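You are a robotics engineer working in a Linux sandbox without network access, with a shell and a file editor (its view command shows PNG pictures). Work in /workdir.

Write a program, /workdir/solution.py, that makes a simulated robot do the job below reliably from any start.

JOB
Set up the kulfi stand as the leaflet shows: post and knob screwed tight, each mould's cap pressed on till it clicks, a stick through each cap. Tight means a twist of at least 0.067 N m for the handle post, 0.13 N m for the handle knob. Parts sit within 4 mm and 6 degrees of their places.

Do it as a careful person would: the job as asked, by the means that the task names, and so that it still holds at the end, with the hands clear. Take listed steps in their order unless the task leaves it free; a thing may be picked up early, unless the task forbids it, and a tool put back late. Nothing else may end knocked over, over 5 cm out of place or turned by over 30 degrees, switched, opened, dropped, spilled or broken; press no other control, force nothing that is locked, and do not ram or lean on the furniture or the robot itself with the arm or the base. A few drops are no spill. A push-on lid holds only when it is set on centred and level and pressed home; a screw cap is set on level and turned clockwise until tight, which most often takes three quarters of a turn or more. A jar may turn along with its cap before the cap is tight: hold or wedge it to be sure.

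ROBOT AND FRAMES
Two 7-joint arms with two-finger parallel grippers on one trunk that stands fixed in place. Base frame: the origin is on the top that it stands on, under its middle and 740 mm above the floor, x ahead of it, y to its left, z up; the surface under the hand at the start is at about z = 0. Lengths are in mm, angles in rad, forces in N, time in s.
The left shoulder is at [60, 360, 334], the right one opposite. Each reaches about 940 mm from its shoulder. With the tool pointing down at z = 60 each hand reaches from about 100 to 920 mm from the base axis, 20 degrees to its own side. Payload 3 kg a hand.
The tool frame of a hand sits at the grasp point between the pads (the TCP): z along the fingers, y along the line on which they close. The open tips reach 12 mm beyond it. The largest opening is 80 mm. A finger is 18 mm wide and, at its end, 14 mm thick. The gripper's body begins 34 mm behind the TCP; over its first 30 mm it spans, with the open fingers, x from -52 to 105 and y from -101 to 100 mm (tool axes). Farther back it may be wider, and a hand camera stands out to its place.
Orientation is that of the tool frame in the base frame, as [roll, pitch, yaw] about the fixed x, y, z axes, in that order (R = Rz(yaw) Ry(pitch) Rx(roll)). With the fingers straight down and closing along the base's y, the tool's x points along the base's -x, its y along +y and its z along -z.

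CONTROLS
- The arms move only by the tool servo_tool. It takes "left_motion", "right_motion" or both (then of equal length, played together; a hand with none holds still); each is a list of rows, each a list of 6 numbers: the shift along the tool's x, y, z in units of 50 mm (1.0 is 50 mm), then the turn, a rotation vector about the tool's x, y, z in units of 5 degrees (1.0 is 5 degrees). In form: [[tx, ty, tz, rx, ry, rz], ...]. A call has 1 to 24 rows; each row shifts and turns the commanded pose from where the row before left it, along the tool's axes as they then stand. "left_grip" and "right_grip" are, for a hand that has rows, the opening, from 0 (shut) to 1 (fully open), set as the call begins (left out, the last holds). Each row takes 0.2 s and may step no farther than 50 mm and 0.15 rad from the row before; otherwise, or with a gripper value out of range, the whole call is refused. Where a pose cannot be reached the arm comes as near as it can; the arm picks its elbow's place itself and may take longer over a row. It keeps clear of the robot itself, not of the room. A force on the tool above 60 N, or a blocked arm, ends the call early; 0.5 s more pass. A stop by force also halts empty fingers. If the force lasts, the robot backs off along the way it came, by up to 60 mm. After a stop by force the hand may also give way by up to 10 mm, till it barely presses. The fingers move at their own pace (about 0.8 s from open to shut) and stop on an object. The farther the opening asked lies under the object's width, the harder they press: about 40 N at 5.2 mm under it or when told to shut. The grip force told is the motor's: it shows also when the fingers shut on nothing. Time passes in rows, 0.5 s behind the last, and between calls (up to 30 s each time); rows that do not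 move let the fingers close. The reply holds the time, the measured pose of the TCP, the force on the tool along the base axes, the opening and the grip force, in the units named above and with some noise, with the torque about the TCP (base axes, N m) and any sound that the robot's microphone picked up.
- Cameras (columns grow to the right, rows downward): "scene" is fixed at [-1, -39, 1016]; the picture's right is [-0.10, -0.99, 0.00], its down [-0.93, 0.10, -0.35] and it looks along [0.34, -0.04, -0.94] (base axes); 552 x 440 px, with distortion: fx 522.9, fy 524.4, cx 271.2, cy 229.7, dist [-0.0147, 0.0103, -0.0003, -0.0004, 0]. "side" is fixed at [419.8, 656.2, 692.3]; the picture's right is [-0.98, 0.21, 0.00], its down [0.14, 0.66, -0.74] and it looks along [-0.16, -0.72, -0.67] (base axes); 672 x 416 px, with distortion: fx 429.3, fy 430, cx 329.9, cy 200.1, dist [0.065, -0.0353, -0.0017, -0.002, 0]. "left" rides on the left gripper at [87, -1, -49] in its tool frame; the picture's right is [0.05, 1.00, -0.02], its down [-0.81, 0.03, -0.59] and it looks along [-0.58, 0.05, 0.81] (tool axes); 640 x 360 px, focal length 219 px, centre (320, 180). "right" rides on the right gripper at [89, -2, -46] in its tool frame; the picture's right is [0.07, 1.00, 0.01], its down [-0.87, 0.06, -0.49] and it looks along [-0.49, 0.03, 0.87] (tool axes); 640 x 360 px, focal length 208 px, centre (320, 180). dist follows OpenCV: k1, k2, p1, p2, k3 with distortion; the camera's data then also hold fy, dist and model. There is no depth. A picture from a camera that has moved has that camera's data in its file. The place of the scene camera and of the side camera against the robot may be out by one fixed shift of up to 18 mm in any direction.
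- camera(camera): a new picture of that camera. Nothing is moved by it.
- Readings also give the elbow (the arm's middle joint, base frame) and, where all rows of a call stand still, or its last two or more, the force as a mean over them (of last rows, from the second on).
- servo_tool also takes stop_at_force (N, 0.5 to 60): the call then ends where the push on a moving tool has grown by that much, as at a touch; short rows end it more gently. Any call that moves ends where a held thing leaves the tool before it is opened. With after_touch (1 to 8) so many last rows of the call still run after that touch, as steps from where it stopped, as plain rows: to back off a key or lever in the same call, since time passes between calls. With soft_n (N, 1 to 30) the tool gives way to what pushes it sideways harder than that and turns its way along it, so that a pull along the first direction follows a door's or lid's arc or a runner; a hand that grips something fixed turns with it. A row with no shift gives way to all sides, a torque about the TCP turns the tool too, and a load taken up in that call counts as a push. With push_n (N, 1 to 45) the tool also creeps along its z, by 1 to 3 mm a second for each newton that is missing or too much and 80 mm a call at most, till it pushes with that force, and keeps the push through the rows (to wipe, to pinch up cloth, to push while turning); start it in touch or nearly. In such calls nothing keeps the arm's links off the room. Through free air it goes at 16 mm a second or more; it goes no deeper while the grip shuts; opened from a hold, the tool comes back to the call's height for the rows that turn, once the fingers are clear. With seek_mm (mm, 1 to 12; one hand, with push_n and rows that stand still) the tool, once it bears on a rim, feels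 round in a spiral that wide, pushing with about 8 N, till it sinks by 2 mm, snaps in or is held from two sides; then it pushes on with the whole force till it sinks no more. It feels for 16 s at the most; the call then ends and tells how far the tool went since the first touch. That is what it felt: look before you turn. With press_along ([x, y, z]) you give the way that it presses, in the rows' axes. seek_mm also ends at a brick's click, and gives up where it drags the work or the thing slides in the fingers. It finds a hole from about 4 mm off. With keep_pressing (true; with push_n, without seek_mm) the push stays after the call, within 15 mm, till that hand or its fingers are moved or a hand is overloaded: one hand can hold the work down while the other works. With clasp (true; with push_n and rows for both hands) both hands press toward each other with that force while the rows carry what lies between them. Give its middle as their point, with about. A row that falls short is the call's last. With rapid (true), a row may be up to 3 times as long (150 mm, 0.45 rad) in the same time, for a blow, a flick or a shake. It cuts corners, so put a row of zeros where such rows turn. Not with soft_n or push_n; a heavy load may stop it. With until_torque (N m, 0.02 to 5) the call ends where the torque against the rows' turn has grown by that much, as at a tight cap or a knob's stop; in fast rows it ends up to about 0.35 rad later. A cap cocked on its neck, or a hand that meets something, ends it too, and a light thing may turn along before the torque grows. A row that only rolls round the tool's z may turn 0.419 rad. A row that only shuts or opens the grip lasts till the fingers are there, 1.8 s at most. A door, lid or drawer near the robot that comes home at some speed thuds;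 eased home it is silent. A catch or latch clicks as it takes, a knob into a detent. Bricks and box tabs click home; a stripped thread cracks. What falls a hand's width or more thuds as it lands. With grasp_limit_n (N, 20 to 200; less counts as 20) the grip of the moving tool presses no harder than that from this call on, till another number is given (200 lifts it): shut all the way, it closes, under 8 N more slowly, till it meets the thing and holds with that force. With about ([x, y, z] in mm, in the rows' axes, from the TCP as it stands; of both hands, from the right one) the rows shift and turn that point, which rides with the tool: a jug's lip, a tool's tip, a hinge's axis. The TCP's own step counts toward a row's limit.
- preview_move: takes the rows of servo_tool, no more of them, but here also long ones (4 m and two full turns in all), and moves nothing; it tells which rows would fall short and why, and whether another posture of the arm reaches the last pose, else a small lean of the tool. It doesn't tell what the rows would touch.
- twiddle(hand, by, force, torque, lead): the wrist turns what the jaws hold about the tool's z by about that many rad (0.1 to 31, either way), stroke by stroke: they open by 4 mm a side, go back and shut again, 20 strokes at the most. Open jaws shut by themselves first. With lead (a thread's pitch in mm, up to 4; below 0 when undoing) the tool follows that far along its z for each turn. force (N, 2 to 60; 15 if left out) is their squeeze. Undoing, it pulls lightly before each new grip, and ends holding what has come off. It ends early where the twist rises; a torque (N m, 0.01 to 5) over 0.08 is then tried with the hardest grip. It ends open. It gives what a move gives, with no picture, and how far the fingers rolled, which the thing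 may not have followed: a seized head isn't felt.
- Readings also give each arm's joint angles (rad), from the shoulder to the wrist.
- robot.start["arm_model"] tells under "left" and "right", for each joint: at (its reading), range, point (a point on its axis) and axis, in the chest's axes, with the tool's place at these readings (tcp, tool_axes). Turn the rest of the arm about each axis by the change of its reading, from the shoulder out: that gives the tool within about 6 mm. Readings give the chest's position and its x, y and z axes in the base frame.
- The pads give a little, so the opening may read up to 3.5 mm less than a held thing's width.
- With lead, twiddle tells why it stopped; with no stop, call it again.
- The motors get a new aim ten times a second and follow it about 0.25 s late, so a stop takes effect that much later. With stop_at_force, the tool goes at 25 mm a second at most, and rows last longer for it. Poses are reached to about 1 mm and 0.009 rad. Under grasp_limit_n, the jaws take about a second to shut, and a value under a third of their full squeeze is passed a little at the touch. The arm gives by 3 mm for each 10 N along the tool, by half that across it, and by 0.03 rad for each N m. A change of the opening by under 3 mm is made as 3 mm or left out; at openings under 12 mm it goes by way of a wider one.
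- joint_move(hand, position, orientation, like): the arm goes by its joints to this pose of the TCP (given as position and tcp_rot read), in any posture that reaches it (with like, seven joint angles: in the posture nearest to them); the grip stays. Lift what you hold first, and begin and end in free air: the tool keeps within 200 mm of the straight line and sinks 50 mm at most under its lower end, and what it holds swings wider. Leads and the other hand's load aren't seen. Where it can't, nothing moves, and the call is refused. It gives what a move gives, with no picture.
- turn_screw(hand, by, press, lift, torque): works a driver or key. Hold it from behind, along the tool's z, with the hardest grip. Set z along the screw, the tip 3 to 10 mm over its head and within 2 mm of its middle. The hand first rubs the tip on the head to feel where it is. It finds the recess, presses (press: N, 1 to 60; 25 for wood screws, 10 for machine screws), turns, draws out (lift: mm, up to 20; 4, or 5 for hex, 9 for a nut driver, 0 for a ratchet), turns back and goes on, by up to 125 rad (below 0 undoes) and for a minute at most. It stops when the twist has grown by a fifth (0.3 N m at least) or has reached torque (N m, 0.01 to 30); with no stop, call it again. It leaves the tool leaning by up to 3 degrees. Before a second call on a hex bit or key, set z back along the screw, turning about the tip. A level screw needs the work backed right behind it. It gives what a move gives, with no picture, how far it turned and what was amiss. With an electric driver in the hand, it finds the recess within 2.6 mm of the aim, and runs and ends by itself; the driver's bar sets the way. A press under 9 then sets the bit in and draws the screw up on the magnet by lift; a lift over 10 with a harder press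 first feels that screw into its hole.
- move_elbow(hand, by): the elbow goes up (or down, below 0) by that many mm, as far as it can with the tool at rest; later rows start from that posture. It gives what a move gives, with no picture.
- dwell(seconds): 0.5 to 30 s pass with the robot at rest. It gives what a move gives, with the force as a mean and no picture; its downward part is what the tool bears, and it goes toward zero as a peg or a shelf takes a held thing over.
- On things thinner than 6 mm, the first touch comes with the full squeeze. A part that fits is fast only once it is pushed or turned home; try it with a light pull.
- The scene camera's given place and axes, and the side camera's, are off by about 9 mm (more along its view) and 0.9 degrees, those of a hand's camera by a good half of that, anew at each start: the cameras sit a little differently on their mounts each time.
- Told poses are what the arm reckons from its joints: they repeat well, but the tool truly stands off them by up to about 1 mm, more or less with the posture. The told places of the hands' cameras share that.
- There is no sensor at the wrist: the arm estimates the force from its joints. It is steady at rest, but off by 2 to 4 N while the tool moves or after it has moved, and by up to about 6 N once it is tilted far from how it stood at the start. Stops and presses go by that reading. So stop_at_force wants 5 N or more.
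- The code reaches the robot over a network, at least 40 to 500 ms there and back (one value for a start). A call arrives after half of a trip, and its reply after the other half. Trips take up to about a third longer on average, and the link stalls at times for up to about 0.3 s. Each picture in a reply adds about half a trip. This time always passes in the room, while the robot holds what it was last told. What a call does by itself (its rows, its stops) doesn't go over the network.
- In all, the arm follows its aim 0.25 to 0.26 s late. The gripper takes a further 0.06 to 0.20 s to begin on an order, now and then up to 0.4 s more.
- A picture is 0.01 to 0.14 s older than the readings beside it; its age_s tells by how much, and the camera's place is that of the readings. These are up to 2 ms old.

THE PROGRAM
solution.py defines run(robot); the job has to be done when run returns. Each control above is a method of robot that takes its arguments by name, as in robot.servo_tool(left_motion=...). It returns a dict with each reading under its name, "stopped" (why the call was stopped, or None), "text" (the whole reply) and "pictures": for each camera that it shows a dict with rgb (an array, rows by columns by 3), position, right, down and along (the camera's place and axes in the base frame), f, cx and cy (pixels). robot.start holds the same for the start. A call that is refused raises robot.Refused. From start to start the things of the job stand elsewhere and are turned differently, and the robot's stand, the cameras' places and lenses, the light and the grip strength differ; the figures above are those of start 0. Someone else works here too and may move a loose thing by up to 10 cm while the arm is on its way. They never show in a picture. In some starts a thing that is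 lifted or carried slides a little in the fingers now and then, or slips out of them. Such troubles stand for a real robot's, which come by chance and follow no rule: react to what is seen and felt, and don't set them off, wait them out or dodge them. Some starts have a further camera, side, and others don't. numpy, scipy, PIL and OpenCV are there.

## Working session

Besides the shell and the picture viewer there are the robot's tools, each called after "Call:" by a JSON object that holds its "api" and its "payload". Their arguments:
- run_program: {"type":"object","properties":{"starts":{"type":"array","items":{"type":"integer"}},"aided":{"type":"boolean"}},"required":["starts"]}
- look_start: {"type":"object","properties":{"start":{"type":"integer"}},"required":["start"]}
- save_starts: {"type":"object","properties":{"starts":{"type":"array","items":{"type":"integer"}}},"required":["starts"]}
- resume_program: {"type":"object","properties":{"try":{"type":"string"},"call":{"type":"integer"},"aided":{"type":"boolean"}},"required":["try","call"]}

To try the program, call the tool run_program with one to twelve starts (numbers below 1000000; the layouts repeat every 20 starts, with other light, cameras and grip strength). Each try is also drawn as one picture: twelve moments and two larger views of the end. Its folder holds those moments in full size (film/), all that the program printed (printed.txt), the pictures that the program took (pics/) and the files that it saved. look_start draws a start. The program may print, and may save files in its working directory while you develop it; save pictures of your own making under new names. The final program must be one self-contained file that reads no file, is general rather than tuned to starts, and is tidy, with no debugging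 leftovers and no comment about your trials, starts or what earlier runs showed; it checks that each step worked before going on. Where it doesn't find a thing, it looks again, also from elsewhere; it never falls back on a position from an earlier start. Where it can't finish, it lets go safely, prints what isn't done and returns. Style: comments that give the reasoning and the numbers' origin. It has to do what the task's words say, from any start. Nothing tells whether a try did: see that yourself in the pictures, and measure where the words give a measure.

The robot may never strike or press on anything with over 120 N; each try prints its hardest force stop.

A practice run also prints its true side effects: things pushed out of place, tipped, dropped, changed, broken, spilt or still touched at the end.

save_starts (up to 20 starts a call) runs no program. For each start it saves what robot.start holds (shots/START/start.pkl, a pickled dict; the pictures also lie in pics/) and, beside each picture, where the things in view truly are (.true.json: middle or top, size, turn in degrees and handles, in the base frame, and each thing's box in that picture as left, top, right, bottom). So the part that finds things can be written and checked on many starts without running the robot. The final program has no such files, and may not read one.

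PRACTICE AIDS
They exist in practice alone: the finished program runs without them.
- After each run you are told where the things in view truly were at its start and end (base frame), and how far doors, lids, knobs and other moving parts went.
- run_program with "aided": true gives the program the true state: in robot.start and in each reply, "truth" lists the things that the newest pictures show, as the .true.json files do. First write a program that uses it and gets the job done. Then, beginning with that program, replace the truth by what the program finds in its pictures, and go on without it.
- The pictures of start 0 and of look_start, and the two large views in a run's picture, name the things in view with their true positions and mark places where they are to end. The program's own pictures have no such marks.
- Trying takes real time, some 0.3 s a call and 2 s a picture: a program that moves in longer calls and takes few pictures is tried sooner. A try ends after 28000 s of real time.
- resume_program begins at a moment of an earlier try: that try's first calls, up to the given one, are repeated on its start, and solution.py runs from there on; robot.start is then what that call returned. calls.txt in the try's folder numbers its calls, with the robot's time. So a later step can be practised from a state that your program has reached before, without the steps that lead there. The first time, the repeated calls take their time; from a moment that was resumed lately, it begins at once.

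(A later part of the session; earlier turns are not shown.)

```bash
cd /workdir; ls; ls dev; ls /tmp/w; cat dev/p1_motion.py
```

```text
dev
pics
runs
shots
solution.py
start0
v
base0.py
base1.py
base2.py
bexp
build
calls.py
caps.pkl
crop.py
data.py
fake.py
hook.py
hooks.txt
kin0.py
layouts.pkl
lg
mont.py
old
ortho0.py
p1_motion.py
p2_vision.py
p3_job.py
ref.pkl
replay.py
room0.py
survey0.py
a.txt
all3
b.txt
cal.py
cal1.pkl
cal2.pkl
cal2.py
caps.py
data.pkl
det.py
exp.py
geo.py
hand.py
layouts.py
lib.py
log.txt
plan.py
plan2.py
plan3.py
ref.py
t.py
t2.py
why.py
"""Sets up the kulfi stand: post, knob, six moulds, six caps, six sticks.

Lengths are in mm, angles in rad. A hand's pose is [x, y, z, yaw, lean]: the jaws always close
along a level line, and the wrist leans by `lean` toward the heading `yaw`, away from its camera.
Every part is round and upright, so it may be set down with any yaw, but with the lean it was
taken with.
"""
from collections import namedtuple

import cv2
import numpy as np
from scipy.optimize import least_squares
from scipy.spatial.transform import Rotation

UP = np.array([0.0, 0.0, 1.0])


class Trouble(Exception):
    """A step did not go as planned; it may be tried again."""


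class NoWay(Trouble):
    """A move was ruled out before it began."""


def unit(angle):
    """Level unit vector(s) with this heading."""
    angle = np.asarray(angle, float)
    return np.stack([np.cos(angle), np.sin(angle), np.zeros_like(angle)], -1)


def heading(vector):
    return np.arctan2(vector[..., 1], vector[..., 0])


def span(vector):
    """Length of a vector's level part."""
    return np.hypot(vector[..., 0], vector[..., 1])


def wrap(angle, period=2 * np.pi):
    return (angle + period / 2) % period - period / 2


def tool_axes(pose):
    """The tool's x, y and z axes as columns, for one pose or many."""
    ahead, lean = unit(pose[..., 3]), pose[..., 4:5]
    x = np.sin(lean) * UP - np.cos(lean) * ahead
    z = -np.cos(lean) * UP - np.sin(lean) * ahead
    return np.stack([x, np.cross(z, x), z], -1)


def shifted(pose, shift=0.0, up=0.0, turn=0.0):
    pose = np.array(pose, float)
    pose[..., :3] += shift + up * UP
    pose[..., 3] += turn
    return pose


def line(start, end, step=40.0, turn=0.13):
    """Poses from start (left out) to end; a row may go 50 mm and 0.15 rad at most."""
    way = end - start
    rows = int(max(np.linalg.norm(way[:3]) / step, np.linalg.norm(way[3:]) / turn)) + 1
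    return start + way * np.arange(1, rows + 1)[:, None] / rows


def corner_gap(side, above):
    """Distance from a thing, given how far beside it and how far over its top; below 0 inside it."""
    return np.where(np.minimum(side, above) > 0, np.hypot(side, above), np.maximum(side, above))


def gap_to_columns(points, columns):
    """Distance of points (..., 3) from the nearest upright cylinder [x, y, radius, top]."""
    columns = np.asarray(columns, float)
    return corner_gap(span(points[..., None, :2] - columns[:, :2]) - columns[:, 2],
                      points[..., None, 2] - columns[:, 3]).min(-1)


def hand_rods(opening):
    """The hand's underside as rods along its y: [x, z, inner |y|, outer |y|], 2.5 apart.
    The outlines were measured in pictures that one hand took of the other."""
    half = opening / 2
    outlines = [(half, half + 14, [(-9, -6), (-9, 12), (9, 12), (9, -6)]),                   # fingertips
                (half, half + 19, [(-10, -20), (-10, -6), (10, -6), (10, -20)]),
                (half, half + 28, [(-11, -34), (-11, -20), (11, -20), (11, -34)]),
                (0, 103, [(-31, -110), (-19, -34), (19, -34), (31, -110)]),                  # body
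                (0, 95, [(-35, -150), (-35, -110), (35, -110), (35, -150)]),                 # wrist
                (0, 28, [(-44, -150), (-44, -110), (44, -110), (44, -150)]),
                (0, 18, [(-54, -84), (-54, -45), (-22, -45)]),                               # box on its back
                (0, 7, [(27, -90), (78, -68)]),                                              # camera's bracket
                (0, 16, [(71, -65), (98, -48), (112, -71), (88, -88)])]                      # camera
    return np.array([[*point, inner, outer] for inner, outer, corners in outlines for a, b in zip(corners, corners[1:])
                     for point in np.linspace(a, b, int(span(np.subtract(a, b)) / 2.5) + 2)])


def clearance(poses, opening, columns):
    """The least gap between the hand and the columns, for each pose."""
    (x, z, inner, outer), columns = hand_rods(opening).T[:, :, None], np.array(columns, float)
    gaps = []
    for pose in poses:
        near = columns[span(columns - pose[:4]) - columns[:, 2] < 170]
        offset, (cos, sin, _) = near[:, :2] - pose[:2], unit(pose[4])
        ahead, aside = offset @ unit(pose[3])[:2], np.abs(offset @ unit(pose[3] + np.pi / 2)[:2])
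        side = np.hypot(ahead + x * cos + z * sin, aside - np.clip(aside, inner, outer)) - near[:, 2]
        gaps.append(corner_gap(side, pose[2] + x * sin - z * cos - near[:, 3]).min(initial=99))
    return np.array(gaps)


class Room:
    """Where the arms' links may not go. The robot keeps clear of itself, but not of the room.

    The kit lies in the corner of a counter. Measured from the stand, along the counter's edges,
    the back wall is 380 ahead, and the side wall 625 to the right with a window sill on it. The
    leaflet leans toward the back wall at 50 degrees, from 200 ahead, left of the stand.
    """
    # The camera mast at the robot's middle, as [x, y, radius, top]: its foot, its plate, and the
    # low end of its pole, which leans back by 1 in 4.
    MAST = [[0, 0, 51, 60], *([x, 0, 33, 115] for x in range(-90, 51, 20)), [-8, 0, 24, 150], [-22, 0, 24, 220]]
    # Boxes as (lowest corner, highest corner) in [ahead, left, up].
    BOXES = np.array([[[380, -3e3, -3e3], [3e3, 3e3, 3e3]],      # back wall
                      [[85, -3e3, 770], [3e3, 3e3, 3e3]],        # shelf on it
                      [[240, -3e3, 675], [3e3, 3e3, 3e3]],       # room for the shelf's brackets
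                      [[-3e3, -3e3, -3e3], [3e3, -625, 3e3]],    # side wall
                      [[-3e3, -3e3, 410], [-255, -555, 500]]])   # window sill

    def __init__(self):
        self.origin, self.axes = None, np.eye(3)

    def anchor(self, origin, yaw):
        self.origin, self.axes = origin.copy(), np.stack([unit(yaw), unit(yaw + np.pi / 2), UP], 1)

    def place(self, ahead, left):
        return self.origin + self.axes @ [ahead, left, 0]

    def gap(self, points):
        to_pole = np.hypot(points[..., 0] + (points[..., 2] - 100) / 4, points[..., 1]) - 25
        gap = np.minimum(gap_to_columns(points, self.MAST), to_pole)
        if self.origin is None:
            return gap
        local = (points - self.origin) @ self.axes
        outside = np.maximum(self.BOXES[:, 0] - local[..., None, :], local[..., None, :] - self.BOXES[:, 1])
        to_box = np.linalg.norm(np.maximum(outside, 0), axis=-1) + np.minimum(outside.max(-1), 0)
        to_leaflet = np.maximum((local - [200, 0, 0]) @ [-0.77, 0, 0.64], -50 - local[..., 1])
        return np.min([gap, to_box.min(-1), to_leaflet], 0)


class Arm:
    """One arm: its readings, a model of its joints, and moves that are checked before they run."""

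    def __init__(self, robot, name, room):
        self.robot, self.name, self.room = robot, name, room
        self.side = 1 if name == "left" else -1
        model, chest = robot.start["arm_model"][name], np.array(robot.start["chest position"])
        self.at, self.limits = np.array(model["at"]), np.array(model["range"])
        self.joint_axes = np.array(model["axis"])
        self.joint_points = np.array(model["point"] + [model["tcp"]]) + chest
        self.model_tool = np.array(model["tool_axes"]).T
        self.base = self.joint_points[0] * [1, 1, 0]
        self.forearm_sense = np.sign(self.joint_axes[4] @ (self.joint_points[5] - self.joint_points[3]))
        self.mount, self.held, self.parked, self.heard = np.zeros(6), None, False, ""
        self.read(robot.start)
        self.source = self.pose

    def read(self, reply):
        def get(key):
            return np.array(reply[f"{self.name}_{key}"], float)
        self.joints, self.opening = get("joint angles"), float(get("opening"))
        self.position = get("position")
        self.axes = Rotation.from_euler("xyz", get("tcp_rot")).as_matrix()
        self.push = reply.get(f"{self.name}_mean force", get("ft_force"))[2]
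        self.twist, self.squeeze = get("torque")[2], float(get("finger_force"))
        self.heard += str(reply.get("heard", ""))
        # The last joint turns by almost a full circle, so it tells on which lap the yaw is.
        lap = self.bearing(self.position) + self.side * self.joints[6]
        yaw = lap + wrap(heading(self.axes[:, 1]) - np.pi / 2 - lap)
        self.pose = np.array([*self.position, yaw, np.arctan2(self.axes[2, 0], -self.axes[2, 2])])
        self.aim, self.aim_axes = self.pose, self.axes

    def bearing(self, point):
        return heading(point[..., :3] - self.base)

    # ---- the model -------------------------------------------------------------------------

    def forward(self, joints):
        """Joint axes, joint points with the TCP last, and tool axes, for rows of joint angles."""
        turn = np.tile(np.eye(3), (len(joints), 1, 1))
        axes, points = [], [np.tile(self.joint_points[0], (len(joints), 1))]
        for axis, link, angle in zip(self.joint_axes, np.diff(self.joint_points, axis=0), (joints - self.at).T):
            axes.append(turn @ axis)
            turn = turn @ Rotation.from_rotvec(angle[:, None] * axis).as_matrix()
            points.append(points[-1] + turn @ link)
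        return np.stack(axes, 1), np.stack(points, 1), turn @ self.model_tool

    def solve(self, joints, poses, free=1.0):
        """Least joint motion that reaches the poses, which is how the robot itself moves."""
        goal = tool_axes(poses)
        for _ in range(14):
            axes, points, tool = self.forward(joints)
            error = np.c_[(poses[:, :3] - points[:, 7]) / 1000,
                          Rotation.from_matrix(goal @ tool.swapaxes(1, 2)).as_rotvec()]
            reached = np.abs(error).max(1) < 1e-3
            if reached.all():
                break
            slope = np.concatenate([np.cross(axes, points[:, 7:] - points[:, :7]) / 1000, axes], 2) * free
            step = (slope @ np.linalg.solve(slope.swapaxes(1, 2) @ slope + 1e-4 * np.eye(6), error[..., None]))[..., 0]
            joints = joints + step / np.maximum(1, np.abs(step).max(1, keepdims=True) / 0.4)
        return joints, reached

    def upright(self, poses):
        """Joint angles with the elbow straight up (third joint at zero), and about how many mm the
        hand could stray before they would no longer do; below 0 they don't."""
        bearing = self.bearing(poses)
        seed = np.tile([0, 0, 0, 2.2, 0, 0.9, 0], (len(poses), 1))
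        seed[:, 0], seed[:, 6] = -self.side * bearing, self.side * (poses[:, 3] - bearing)
        joints, reached = self.solve(seed, poses, (np.arange(7) != 2)[:, None])
        # A joint at its end makes the robot throw the elbow about, and so does a forearm that rolls
        # far under a nearly stretched wrist. The last joint also has to make up for the elbow's creep.
        roll = 1 + 2 * np.clip(joints[:, 5] - 0.6, 0, 0.3) - np.abs(joints[:, 4])
        slack = np.min([300 * self.to_limit(joints, [0.06] * 6 + [0.25]), self.room_gap(joints) - 15, 60 * roll], 0)
        return joints, np.where(reached, slack, -500)

    def balls(self, joints):
        """Middles and radii of balls that cover upper arm, elbow, forearm, wrist, hand and camera."""
        axes, points, tool = self.forward(joints)
        balls = [(points[:, 1] + share * (points[:, 2] - points[:, 1]), 58) for share in (0.35, 0.6, 0.85)]
        balls += [(points[:, joint] + out * axes[:, joint], 56) for joint in (3, 5) for out in (-58, 58)]
        balls += [(points[:, 5] - back * axes[:, 4] * self.forearm_sense, 60) for back in (340, 230)]
        balls += [(points[:, 7] + tool @ middle, radius) for *middle, radius in
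                  ([0, 0, -240, 50], [0, 0, -135, 45], [0, 72, -65, 35], [0, -72, -65, 35], [90, 0, -68, 25])]
        return np.stack([middle for middle, _ in balls], 1), np.array([radius for _, radius in balls])

    def room_gap(self, joints):
        middles, radii = self.balls(joints)
        other_shoulder = [[self.base[0], -self.base[1], 110, 450]]
        return (np.minimum(self.room.gap(middles), gap_to_columns(middles, other_shoulder)) - radii).min(1)

    def to_limit(self, joints, margins=0.015):
        return (np.minimum(joints - self.limits[:, 0], self.limits[:, 1] - joints) - margins).min(1)

    def eased(self, poses):
        """The poses, each moved from or toward the arm's base as far as joints and room require."""
        offsets = np.arange(-140, 260, 10)
        tries = shifted(np.repeat(poses[:, None], len(offsets), 1), unit(self.bearing(poses))[:, None] * offsets[:, None])
        slack = self.upright(tries.reshape(-1, 5))[1].reshape(tries.shape[:2])
        # Higher up, the hand also has to stay off its own shoulder.
        slack = np.minimum(slack, span(tries[..., :3] - self.base) - np.minimum(60 + tries[..., 2], 220))
        return tries[np.arange(len(poses)), np.argmin(np.abs(offsets) - 5 * np.minimum(slack, 0), 1)]

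    def hover(self, pose, lift):
        """A pose over this one; near the arm's base it also has to draw back the way the wrist leans."""
        poses = shifted(np.tile(pose, (4, 1)), np.arange(4)[:, None] * 0.4 * lift * unit(pose[3]), up=lift)
        return poses[np.argmax(self.upright(poses)[1] > -3)]

    def can_follow(self, poses):
        joints = self.joints[None]
        room_margin = min(0.0, self.room_gap(joints)[0] - 3)
        for pose in poses:
            joints, reached = self.solve(joints, pose[None])
            if not reached[0] or self.to_limit(joints)[0] < 0 or self.room_gap(joints)[0] < room_margin:
                return False
        return True

    # ---- moves -----------------------------------------------------------------------------

    def rows(self, poses):
        rows, position, axes = [], self.aim[:3], self.aim_axes
        for pose in poses:
            turn = Rotation.from_matrix(axes.T @ tool_axes(pose)).as_rotvec()
            rows.append(np.r_[axes.T @ (pose[:3] - position) / 50, np.degrees(turn) / 5].round(6).tolist())
            position, axes = pose[:3], tool_axes(pose)
        return rows

    def robot_can_follow(self, poses):
        """The robot's own word on the way, which includes its distance from itself."""
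        poses = poses[np.unique(np.linspace(0, len(poses) - 1, 24).round().astype(int))]
        try:
            reply = self.robot.preview_move(**{f"{self.name}_motion": self.rows(poses)})
        except self.robot.Refused:
            return False
        return not any("fall short" in key for key in reply)

    def play(self, poses, opening=None, pressing=False, **options):
        """Runs the poses; True if a stop that was asked for ended them.

        Rows count from the robot's aim. In free air that is the measured pose; while the hand
        is `pressing`, the aim lies beyond it, and the arm's give makes the force.
        """
        if not self.can_follow(poses):
            raise NoWay(f"the {self.name} arm has no safe way there")
        if opening is not None:
            options[f"{self.name}_grip"] = float(np.clip(opening / 80, 0, 1))
        for first in range(0, len(poses), 24):
            chunk = poses[first:first + 24]
            reply = self.robot.servo_tool(**{f"{self.name}_motion": self.rows(chunk)}, **options)
            self.read(reply)
            if any("out of reach" in key for key in reply):
                raise Trouble(f"the {self.name} arm fell short")
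            if reply["stopped"]:
                if "stop_at_force" in options or "until_torque" in options:
                    return True
                raise Trouble(reply["stopped"])
            if pressing:
                self.aim, self.aim_axes = chunk[-1], tool_axes(chunk[-1])
        return False

    def move(self, pose, step=40.0, turn=0.13, rest=0, **options):
        return self.play(np.array([*line(self.aim, pose, step, turn)] + [pose] * rest), **options)

    def settle(self, pose, **options):
        """Moves there, then takes out what the joints' friction has left of the way."""
        self.move(pose, rest=1, **options)
        for _ in range(2):
            if span(self.pose - pose) > 0.4 or np.abs(self.axes - tool_axes(pose)).max() > 0.006:
                self.move(pose, rest=1)

    def grip(self, opening, **options):
        self.play(self.aim[None], opening, **options)

    def mean_twist(self, readings):
        twists = [self.twist]
        while len(twists) < readings:
            self.play(self.aim[None], pressing=True)
            twists.append(self.twist)
        return np.mean(twists)

    def relax(self):
        """Takes back any push, and reads the gripper anew."""
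        self.move(self.pose, 4, rest=2)

    def straighten(self):
        """The elbow creeps sideways from move to move; this puts it back up, the hand at rest."""
        joints, slack = self.upright(self.pose[None])
        if abs(self.joints[2]) > 0.2 and slack[0] > -3:
            turn = Rotation.from_matrix(self.axes).as_euler("xyz")
            try:
                self.read(self.robot.joint_move(hand=self.name, position=self.position.tolist(),
                                                orientation=turn.tolist(), like=joints[0].tolist()))
            except self.robot.Refused:
                pass

    def route(self, start, end, height):
        """Up to `height`, round the arm's base on an arc, and down to the end."""
        def polar(pose):
            return np.array([span(pose[:3] - self.base), self.bearing(pose), max(pose[2], height), *pose[3:]])
        a, b = polar(start), polar(end)
        length = np.linalg.norm((b - a)[:3] * [1, max(a[0], b[0], 350), 1])
        arc = np.linspace(a, b, int(max(length / 38, np.linalg.norm((b - a)[3:]) / 0.125)) + 2)
        arc[:, :3] = self.base + arc[:, :1] * unit(arc[:, 1]) + arc[:, 2:3] * UP
        corners = [start, *self.eased(np.r_[line(start, arc[0]), arc[1:], line(arc[-1], end)][:-1]), end]
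        return np.concatenate([line(p, q, 48, 0.14) for p, q in zip(corners, corners[1:])])

    def way_to(self, pose, height):
        """The route there; if the wrist can't turn on that, it first turns in the open, ahead of the robot."""
        way = self.route(self.pose, pose, height)
        if not self.can_follow(way):
            bearing = -0.6 * self.side
            via = np.array([*(self.base + 420 * unit(bearing) + height * UP), pose[3] - self.bearing(pose) + bearing, pose[4]])
            via = self.eased(via[None])[0]
            way = np.r_[self.route(self.pose, via, height), self.route(via, pose, height)]
        return way

    def rise(self, height):
        if self.pose[2] < height - 2:
            self.play(self.route(self.pose, self.eased(shifted(self.pose, up=height - self.pose[2])[None])[0], height))
        self.straighten()

    def travel(self, pose, height, opening=None):
        """The fingers open or shut only once the hand is above everything."""
        if abs(self.joints[2]) > 0.2 or opening is not None and abs(opening - self.opening) > 2:
            self.rise(height)
        way = self.way_to(pose, height)
        if not self.can_follow(way) or not self.robot_can_follow(way):
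            raise NoWay(f"the {self.name} arm can't get there")
        self.parked = False
        self.play(np.r_[way, [pose]], opening)

    def view(self):
        """A new picture from this hand, with the fingers blanked out."""
        view = View(self.robot.camera(camera=self.name)["pictures"][self.name], self.mount)
        for side in (-1, 1):
            finger = [[x, side * (self.opening / 2 + y), z] for x in (-12, 12)
                      for y, z in ((1, 14), (17, 14), (1, -36), (32, -36))]
            view.hide(self.position + finger @ self.axes.T)
        return view
```

```bash
cd /workdir; cat dev/p2_vision.py
```

```text
# ---- seeing --------------------------------------------------------------------------------

# The kit at its middle size; all parts share one scale, which is measured on the stand.
# A part is seen by the outline of a cylinder (`radius`, from `low` to `high` over its foot).
# `tint` weighs red, green and blue so that this outline's inside is the brighter side, against
# the dark boards as well as the pale counter. `least` is the likeness that clutter stays under.
Kind = namedtuple("Kind", "name height width radius low high tint least")
STAND = Kind("stand", 56, 179, 89.5, 6.5, 6.5, None, 0.19)            # mirror-like: any edge counts
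POST = Kind("post", 86, 16, 8, 75, 75, (-0.3, 0, 1), 0.45)            # the bright shoulder round its stud
KNOB = Kind("knob", 25, 31, 15.4, 12, 22, (-2, 0, 1.4), 0.42)         # the black head
MOULD = Kind("mould", 85, 42, 19.4, 85, 85, (-0.6, -0.3, -0.1), 0.4)  # the dark mouth in its bright rim
CAP = Kind("cap", 18, 48, 23.8, 0, 11.5, (-2, 2.2, 0), 0.42)          # the green skirt
STICK = Kind("stick", 130, 6, 3, 0, 130, (1.2, 1.8, -2.2), 0.36)      # pale wood
STICK_END = STICK._replace(low=92, tint=(2, 0, -1.8), least=0.25)     # what shows of it over a cap
SOCKETS = [Kind("socket", 22, 2 * radius + 10, radius, 22, 22, (-1, -0.5, 0), 0.6)
           for radius in (14.5, 8.5, 3.7)]                            # dark holes of the boards' empty holders
SEATS = 61.3 * unit(np.arange(6) * np.pi / 3)                         # the stand's six rings


class Part:
    """A thing of the kit. `place` holds the middle of its foot and a small turn (a rotation vector),
    in the axes of its holder: the stand, a hand, or with none the robot's base."""

    def __init__(self, kind, foot, scale, holder=None):
        self.kind, self.scale, self.holder = kind, scale, holder
        self.place, self.rest_axes = np.array([*foot, 0, 0, 0], float), np.eye(3)
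        self.likeness = 0.0

    @property
    def position(self):
        if self.holder is None:
            return self.place[:3].copy()
        return self.holder.position + self.holder.axes @ self.place[:3]

    @property
    def axes(self):
        own = Rotation.from_rotvec(self.place[3:]).as_matrix() @ self.rest_axes
        return own if self.holder is None else self.holder.axes @ own

    @property
    def width(self):
        return self.scale[0] * self.kind.width

    def at(self, local):
        return self.position + self.scale * local @ self.axes.T

    def held_by(self, holder):
        part = Part(self.kind, (self.position - holder.position) @ holder.axes, self.scale, holder)
        part.rest_axes = holder.axes.T @ self.axes
        return part

    def columns(self):
        """Upright cylinders that cover the part; the thin one is a stud, boss or stick."""
        wide = self.at(UP * (self.kind.high if self.kind is CAP else self.kind.height))
        thin = self.at(UP * self.kind.height)
        return [[*wide[:2], self.width / 2, wide[2]], [*thin[:2], min(self.width / 2, 7), thin[2]]]


def circle(radius, height, count):
    outward = unit(np.arange(count) * 2 * np.pi / count)
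    return radius * outward + height * UP, np.cross(UP, outward)


def outline(kind, eye, count):
    """Points and anticlockwise tangents of what is seen from `eye` (..., 3), in the part's axes."""
    if kind is STAND:
        # The base's rim, the hub, and for each seat its ring's two edges and its collar.
        circles = [circle(kind.radius, kind.high, 4 * count), circle(9, 55, count // 3)]
        circles += [(seat + points, tangents) for seat in SEATS for points, tangents in
                    (circle(radius, height, count // 3) for radius, height in ((21.1, 52.3), (17.9, 52.3), (15.9, 11.5)))]
        return [np.concatenate(column) for column in zip(*circles)]
    # The wall shows within this angle of the eye's side; there the outline is the lower circle.
    facing = np.arccos(kind.radius / np.maximum(span(eye), kind.radius))[..., None]
    angle = wrap((np.arange(count) + 0.5) * 2 * np.pi / count) + 0 * facing
    height = np.where(np.abs(angle) < facing, kind.low, kind.high)
    upward = np.zeros(count)
    if kind in (STICK, STICK_END):
        # Most points go on its two sides, above the tube that it may stand in.
        ends = np.abs(np.sin((np.arange(count) + 0.5) * 2 * np.pi / count)) < 0.25
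        upward = np.where(ends, 0, (-1) ** np.arange(count))
        angle = np.where(ends, angle, upward * facing)
        height = np.where(ends, height, kind.high - 0.72 * (kind.high - kind.low) * np.cumsum(~ends) / np.sum(~ends))
    outward = unit(heading(eye)[..., None] + angle)
    tangents = np.where(upward[:, None] == 0, np.cross(UP, outward), upward[:, None] * UP)
    return kind.radius * outward + height[..., None] * UP, tangents


class View:
    """A picture and its camera. `mount` corrects the camera's told place: a shift and a turn in
    its own axes, shared by all pictures of that camera."""

    def __init__(self, picture, mount):
        self.mount, self.told_position = mount, np.array(picture["position"], float)
        self.told_axes = np.array([picture[key] for key in ("right", "down", "along")], float).T
        self.focal, self.centre = picture["f"], np.array([picture["cx"], picture["cy"]]) - 0.5
        # The offset keeps the grain of dark places from counting as contrast.
        self.colours = picture["rgb"].astype(np.float32) + 15

    @property
    def eye(self):
        return self.told_position + self.told_axes @ self.mount[:3]

    def pixels(self, points):
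        local = (points - self.eye) @ (self.told_axes @ Rotation.from_rotvec(self.mount[3:]).as_matrix())
        return self.centre + self.focal * local[..., :2] / np.maximum(local[..., 2:], 1)

    def hide(self, corners):
        """Blanks out a convex thing that is in the way."""
        hull = cv2.convexHull(self.pixels(corners).clip(-5e3, 5e3).astype(np.int32))
        cv2.fillConvexPoly(self.colours, hull, (np.nan,) * 3)

    def colour(self, pixels):
        """Colours at these pixels; NaN where they are hidden or outside the picture."""
        flat = pixels.reshape(len(pixels), -1, 2).clip(-9, 5e3).astype(np.float32)
        colours = cv2.remap(self.colours, flat, None, cv2.INTER_LINEAR, borderValue=(np.nan,) * 3)
        return colours.reshape(*pixels.shape[:-1], 3)

    def edge(self, points, tangents):
        """The outline's pixels and its outward normals in the picture."""
        pixels = self.pixels(points)
        along = self.pixels(points + tangents) - pixels
        return pixels, along[..., ::-1] * [-1, 1] / (span(along)[..., None] + 1e-9)


def contrast(kind, inside, outside):
    change = 2 * (inside - outside) / (inside + outside)
    return np.abs(change).sum(-1) if kind.tint is None else change @ np.float32(kind.tint)


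def likeness(views, part, feet, slack=2.5, count=12):
    """How much each of many places looks like the part, from about 0 (nothing) to 1.

    Colours are compared `slack` mm to each side of the outline. A straight edge scores nothing,
    since its far side counts against it, and a printed picture doesn't keep its place when it is
    seen from elsewhere.
    """
    total, seen = np.zeros(len(feet)), np.zeros(len(feet))
    for view in views:
        middle = feet + part.scale * (part.kind.low + part.kind.high) / 2 * UP
        shown = np.flatnonzero((np.abs(view.pixels(middle) - view.centre) < view.centre + 20).all(1))
        for some in np.array_split(shown, len(shown) // 4000 + 1) if len(shown) else []:
            points, tangents = outline(part.kind, (view.eye - feet[some]) @ part.axes / part.scale, count)
            pixels, normals = view.edge(feet[some, None] + part.at(points) - part.position, tangents @ part.axes.T)
            reach = np.maximum(1, slack * view.focal / np.linalg.norm(view.eye - middle[some], axis=1))
            step = normals * reach[:, None, None]
            votes = np.tanh(2.5 * contrast(part.kind, view.colour(pixels - step), view.colour(pixels + step)))
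            if part.kind.tint is None:
                # Clutter changes along the outline as much as across it.
                step = step[..., ::-1] * [1, -1]
                votes -= np.tanh(2.5 * contrast(part.kind, view.colour(pixels - step), view.colour(pixels + step)))
            total[some] += np.nansum(votes, 1) / votes.shape[1]
            seen[some] += np.isfinite(votes).mean(1)
    return total / np.maximum(seen, 0.7 * min(len(views), 3))


Match = namedtuple("Match", "view part points normals offsets weights")


def match(view, part, reach):
    """Looks across the part's outline, `reach` pixels each way, for the edges of the picture."""
    points, tangents = outline(part.kind, (view.eye - part.position) @ part.axes / part.scale, 48)
    pixels, normals = view.edge(part.at(points), tangents @ part.axes.T)
    steps = np.arange(-reach - 1.5, reach + 1.6, 0.5)
    across = pixels[:, None] + steps[:, None] * normals[:, None]
    profile = np.mean([view.colour(across + side * normals[:, None, ::-1] * [1, -1]) for side in (-1, 0, 1)], 0)
    # One mean for the whole profile, so that a blurred edge isn't drawn to its dark side.
    change = (profile[:, :-4] - profile[:, 4:]) / profile.mean(1, keepdims=True)
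    strength = np.nan_to_num(contrast(part.kind, 1 + change / 2, 1 - change / 2))
    steps = steps[2:-2]
    peak = (strength * np.exp(-0.5 * (steps / reach) ** 2))[:, 1:-1]
    peak = 1 + np.argmax(peak * (strength[:, 1:-1] >= np.maximum(strength[:, :-2], strength[:, 2:])), 1)
    before, best, after = (strength[np.arange(len(peak)), peak + k] for k in (-1, 0, 1))
    good = (best > 0.1) & (best >= np.maximum(before, after))
    shift = steps[peak] + 0.25 * (after - before) / np.maximum(2 * best - before - after, 1e-6)
    offsets = (pixels * normals).sum(1) + shift
    return Match(view, part, points[good], normals[good], offsets[good], np.tanh(3 * best[good]))


def misfit(found):
    """Pixels by which the edges lie outside the outline."""
    return found.offsets - (found.view.pixels(found.part.at(found.points)) * found.normals).sum(1)


def adjust(matches, free, tolerance=0.5):
    """Fits arrays in place to the edges. `free` lists (array, what it was thought to be, spread)."""
    prior = np.concatenate([before for _, before, _ in free])
    spread = np.concatenate([np.broadcast_to(each, len(array)) for array, _, each in free])
    loose = spread > 0

    def residuals(change):
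        values = prior.copy()
        values[loose] += change * spread[loose]
        for array, _, _ in free:
            array[:], values = values[:len(array)], values[len(array):]
        errors = []
        for found in matches:
            error = misfit(found)
            if found.part.kind is not STAND and len(error):
                # Blur and glare swell an outline by up to half a pixel; that tells nothing of its distance.
                error = error - 0.5 * np.tanh(2 * error.mean()) * (1 - span(found.normals.mean(0))) ** 2
            errors.append(np.arcsinh(error / tolerance) * found.weights)
        # Neighbouring edge points err together, so each counts for less than a whole measurement.
        return np.concatenate([change, 0.5 * np.concatenate(errors)])

    start = (np.concatenate([array for array, _, _ in free]) - prior)[loose] / spread[loose]
    residuals(least_squares(residuals, start, method="lm", xtol=1e-4, ftol=1e-4).x)


def fit(views, parts, free, reaches=(5, 3, 2)):
    """Draws the parts' outlines onto the edges, by changing the (array, spread) pairs in `free`."""
    free = [(array, array.copy(), spread) for array, spread in free]
    for reach in reaches:
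        matches = [match(view, part, reach) for view in views for part in parts]
        adjust([found for found in matches if len(found.points) > 12] or matches, free)


def in_sight(views, part):
    """In how many of the pictures the part's outline would show; a half-hidden one counts half."""
    points = part.at(outline(part.kind, UP, 24)[0])
    return sum(np.isfinite(view.colour(view.pixels(points))).mean() for view in views)


def grid(middle, reach, step, heights=(0,)):
    steps = np.arange(-(reach // step), reach // step + 1) * step
    points = np.stack(np.meshgrid(steps, steps, heights), -1).reshape(-1, 3)
    return middle + points[span(points) <= reach]


def align(views, stand, marks, feet, yaws, slack=2.5):
    """Puts the stand where its marks look best, of all these places and turns. Over 1 is convincing."""
    scores = []
    for yaw in yaws:
        stand.place[5] = yaw
        scores.append(np.mean([likeness(views, mark, feet + mark.position - stand.position, slack) / mark.kind.least
                               for mark in marks], 0))
    yaw, foot = np.unravel_index(np.argmax(scores), np.shape(scores))
    stand.place[:3], stand.place[5] = feet[foot], yaws[yaw]
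    return np.max(scores)


def find_empty_stand(view, feet, yaws, scales, slack):
    stands = [Part(STAND, feet[0], np.array([scale], float)) for scale in scales]
    for stand in stands:
        stand.likeness = align([view], stand, [stand], feet, yaws, slack) * STAND.least
    return max(stands, key=lambda stand: stand.likeness)


def spot(views, kind, scale, feet):
    """Parts of this kind, at those of the places that look like one."""
    scores = likeness(views, Part(kind, feet[0], scale), feet)
    found = []
    while len(found) < 9 and scores.max() > 0.7 * kind.least:
        part = Part(kind, feet[scores.argmax()], scale)
        scores[span(feet - part.position) < max(14, 0.8 * kind.width)] = -1
        refine(views, part)
        found.append(part)
    return [part for part in found if part.likeness > kind.least]


def refine(views, part, spread=3.0):
    # Only a cap is flat enough to rest aslant, on the edge of a board.
    tilt = 0.08 if part.kind is CAP and part.holder is None else 0
    fit(views, [part], [(part.place, [spread] * 3 + [tilt, tilt, 0])], (4, 2))
    part.likeness = likeness(views, part, part.position[None], 1.5, 24)[0]


def counter_heading(views):
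    """The way that most level edges run (walls, leaflet, boards), within 45 degrees of straight ahead."""
    yaws, votes = np.radians(np.arange(-45, 45)), 0
    for view in views:
        grey = np.sqrt(np.nan_to_num(view.colours).mean(2))
        grey = cv2.normalize(grey, None, 0, 255, cv2.NORM_MINMAX, cv2.CV_8U)
        ends = cv2.createLineSegmentDetector().detect(grey)[0].reshape(-1, 2, 2)
        rays = np.dstack([(ends - view.centre) / view.focal, np.ones((len(ends), 2))]) @ view.told_axes.T
        level = rays / -rays[..., 2:]
        off = wrap(heading(level[:, 1] - level[:, 0]) - yaws[:, None], np.pi / 2)
        votes += np.exp(-(off / 0.04) ** 2) @ span(ends[:, 1] - ends[:, 0]) ** 1.5
    return yaws[np.argmax(votes)]
```

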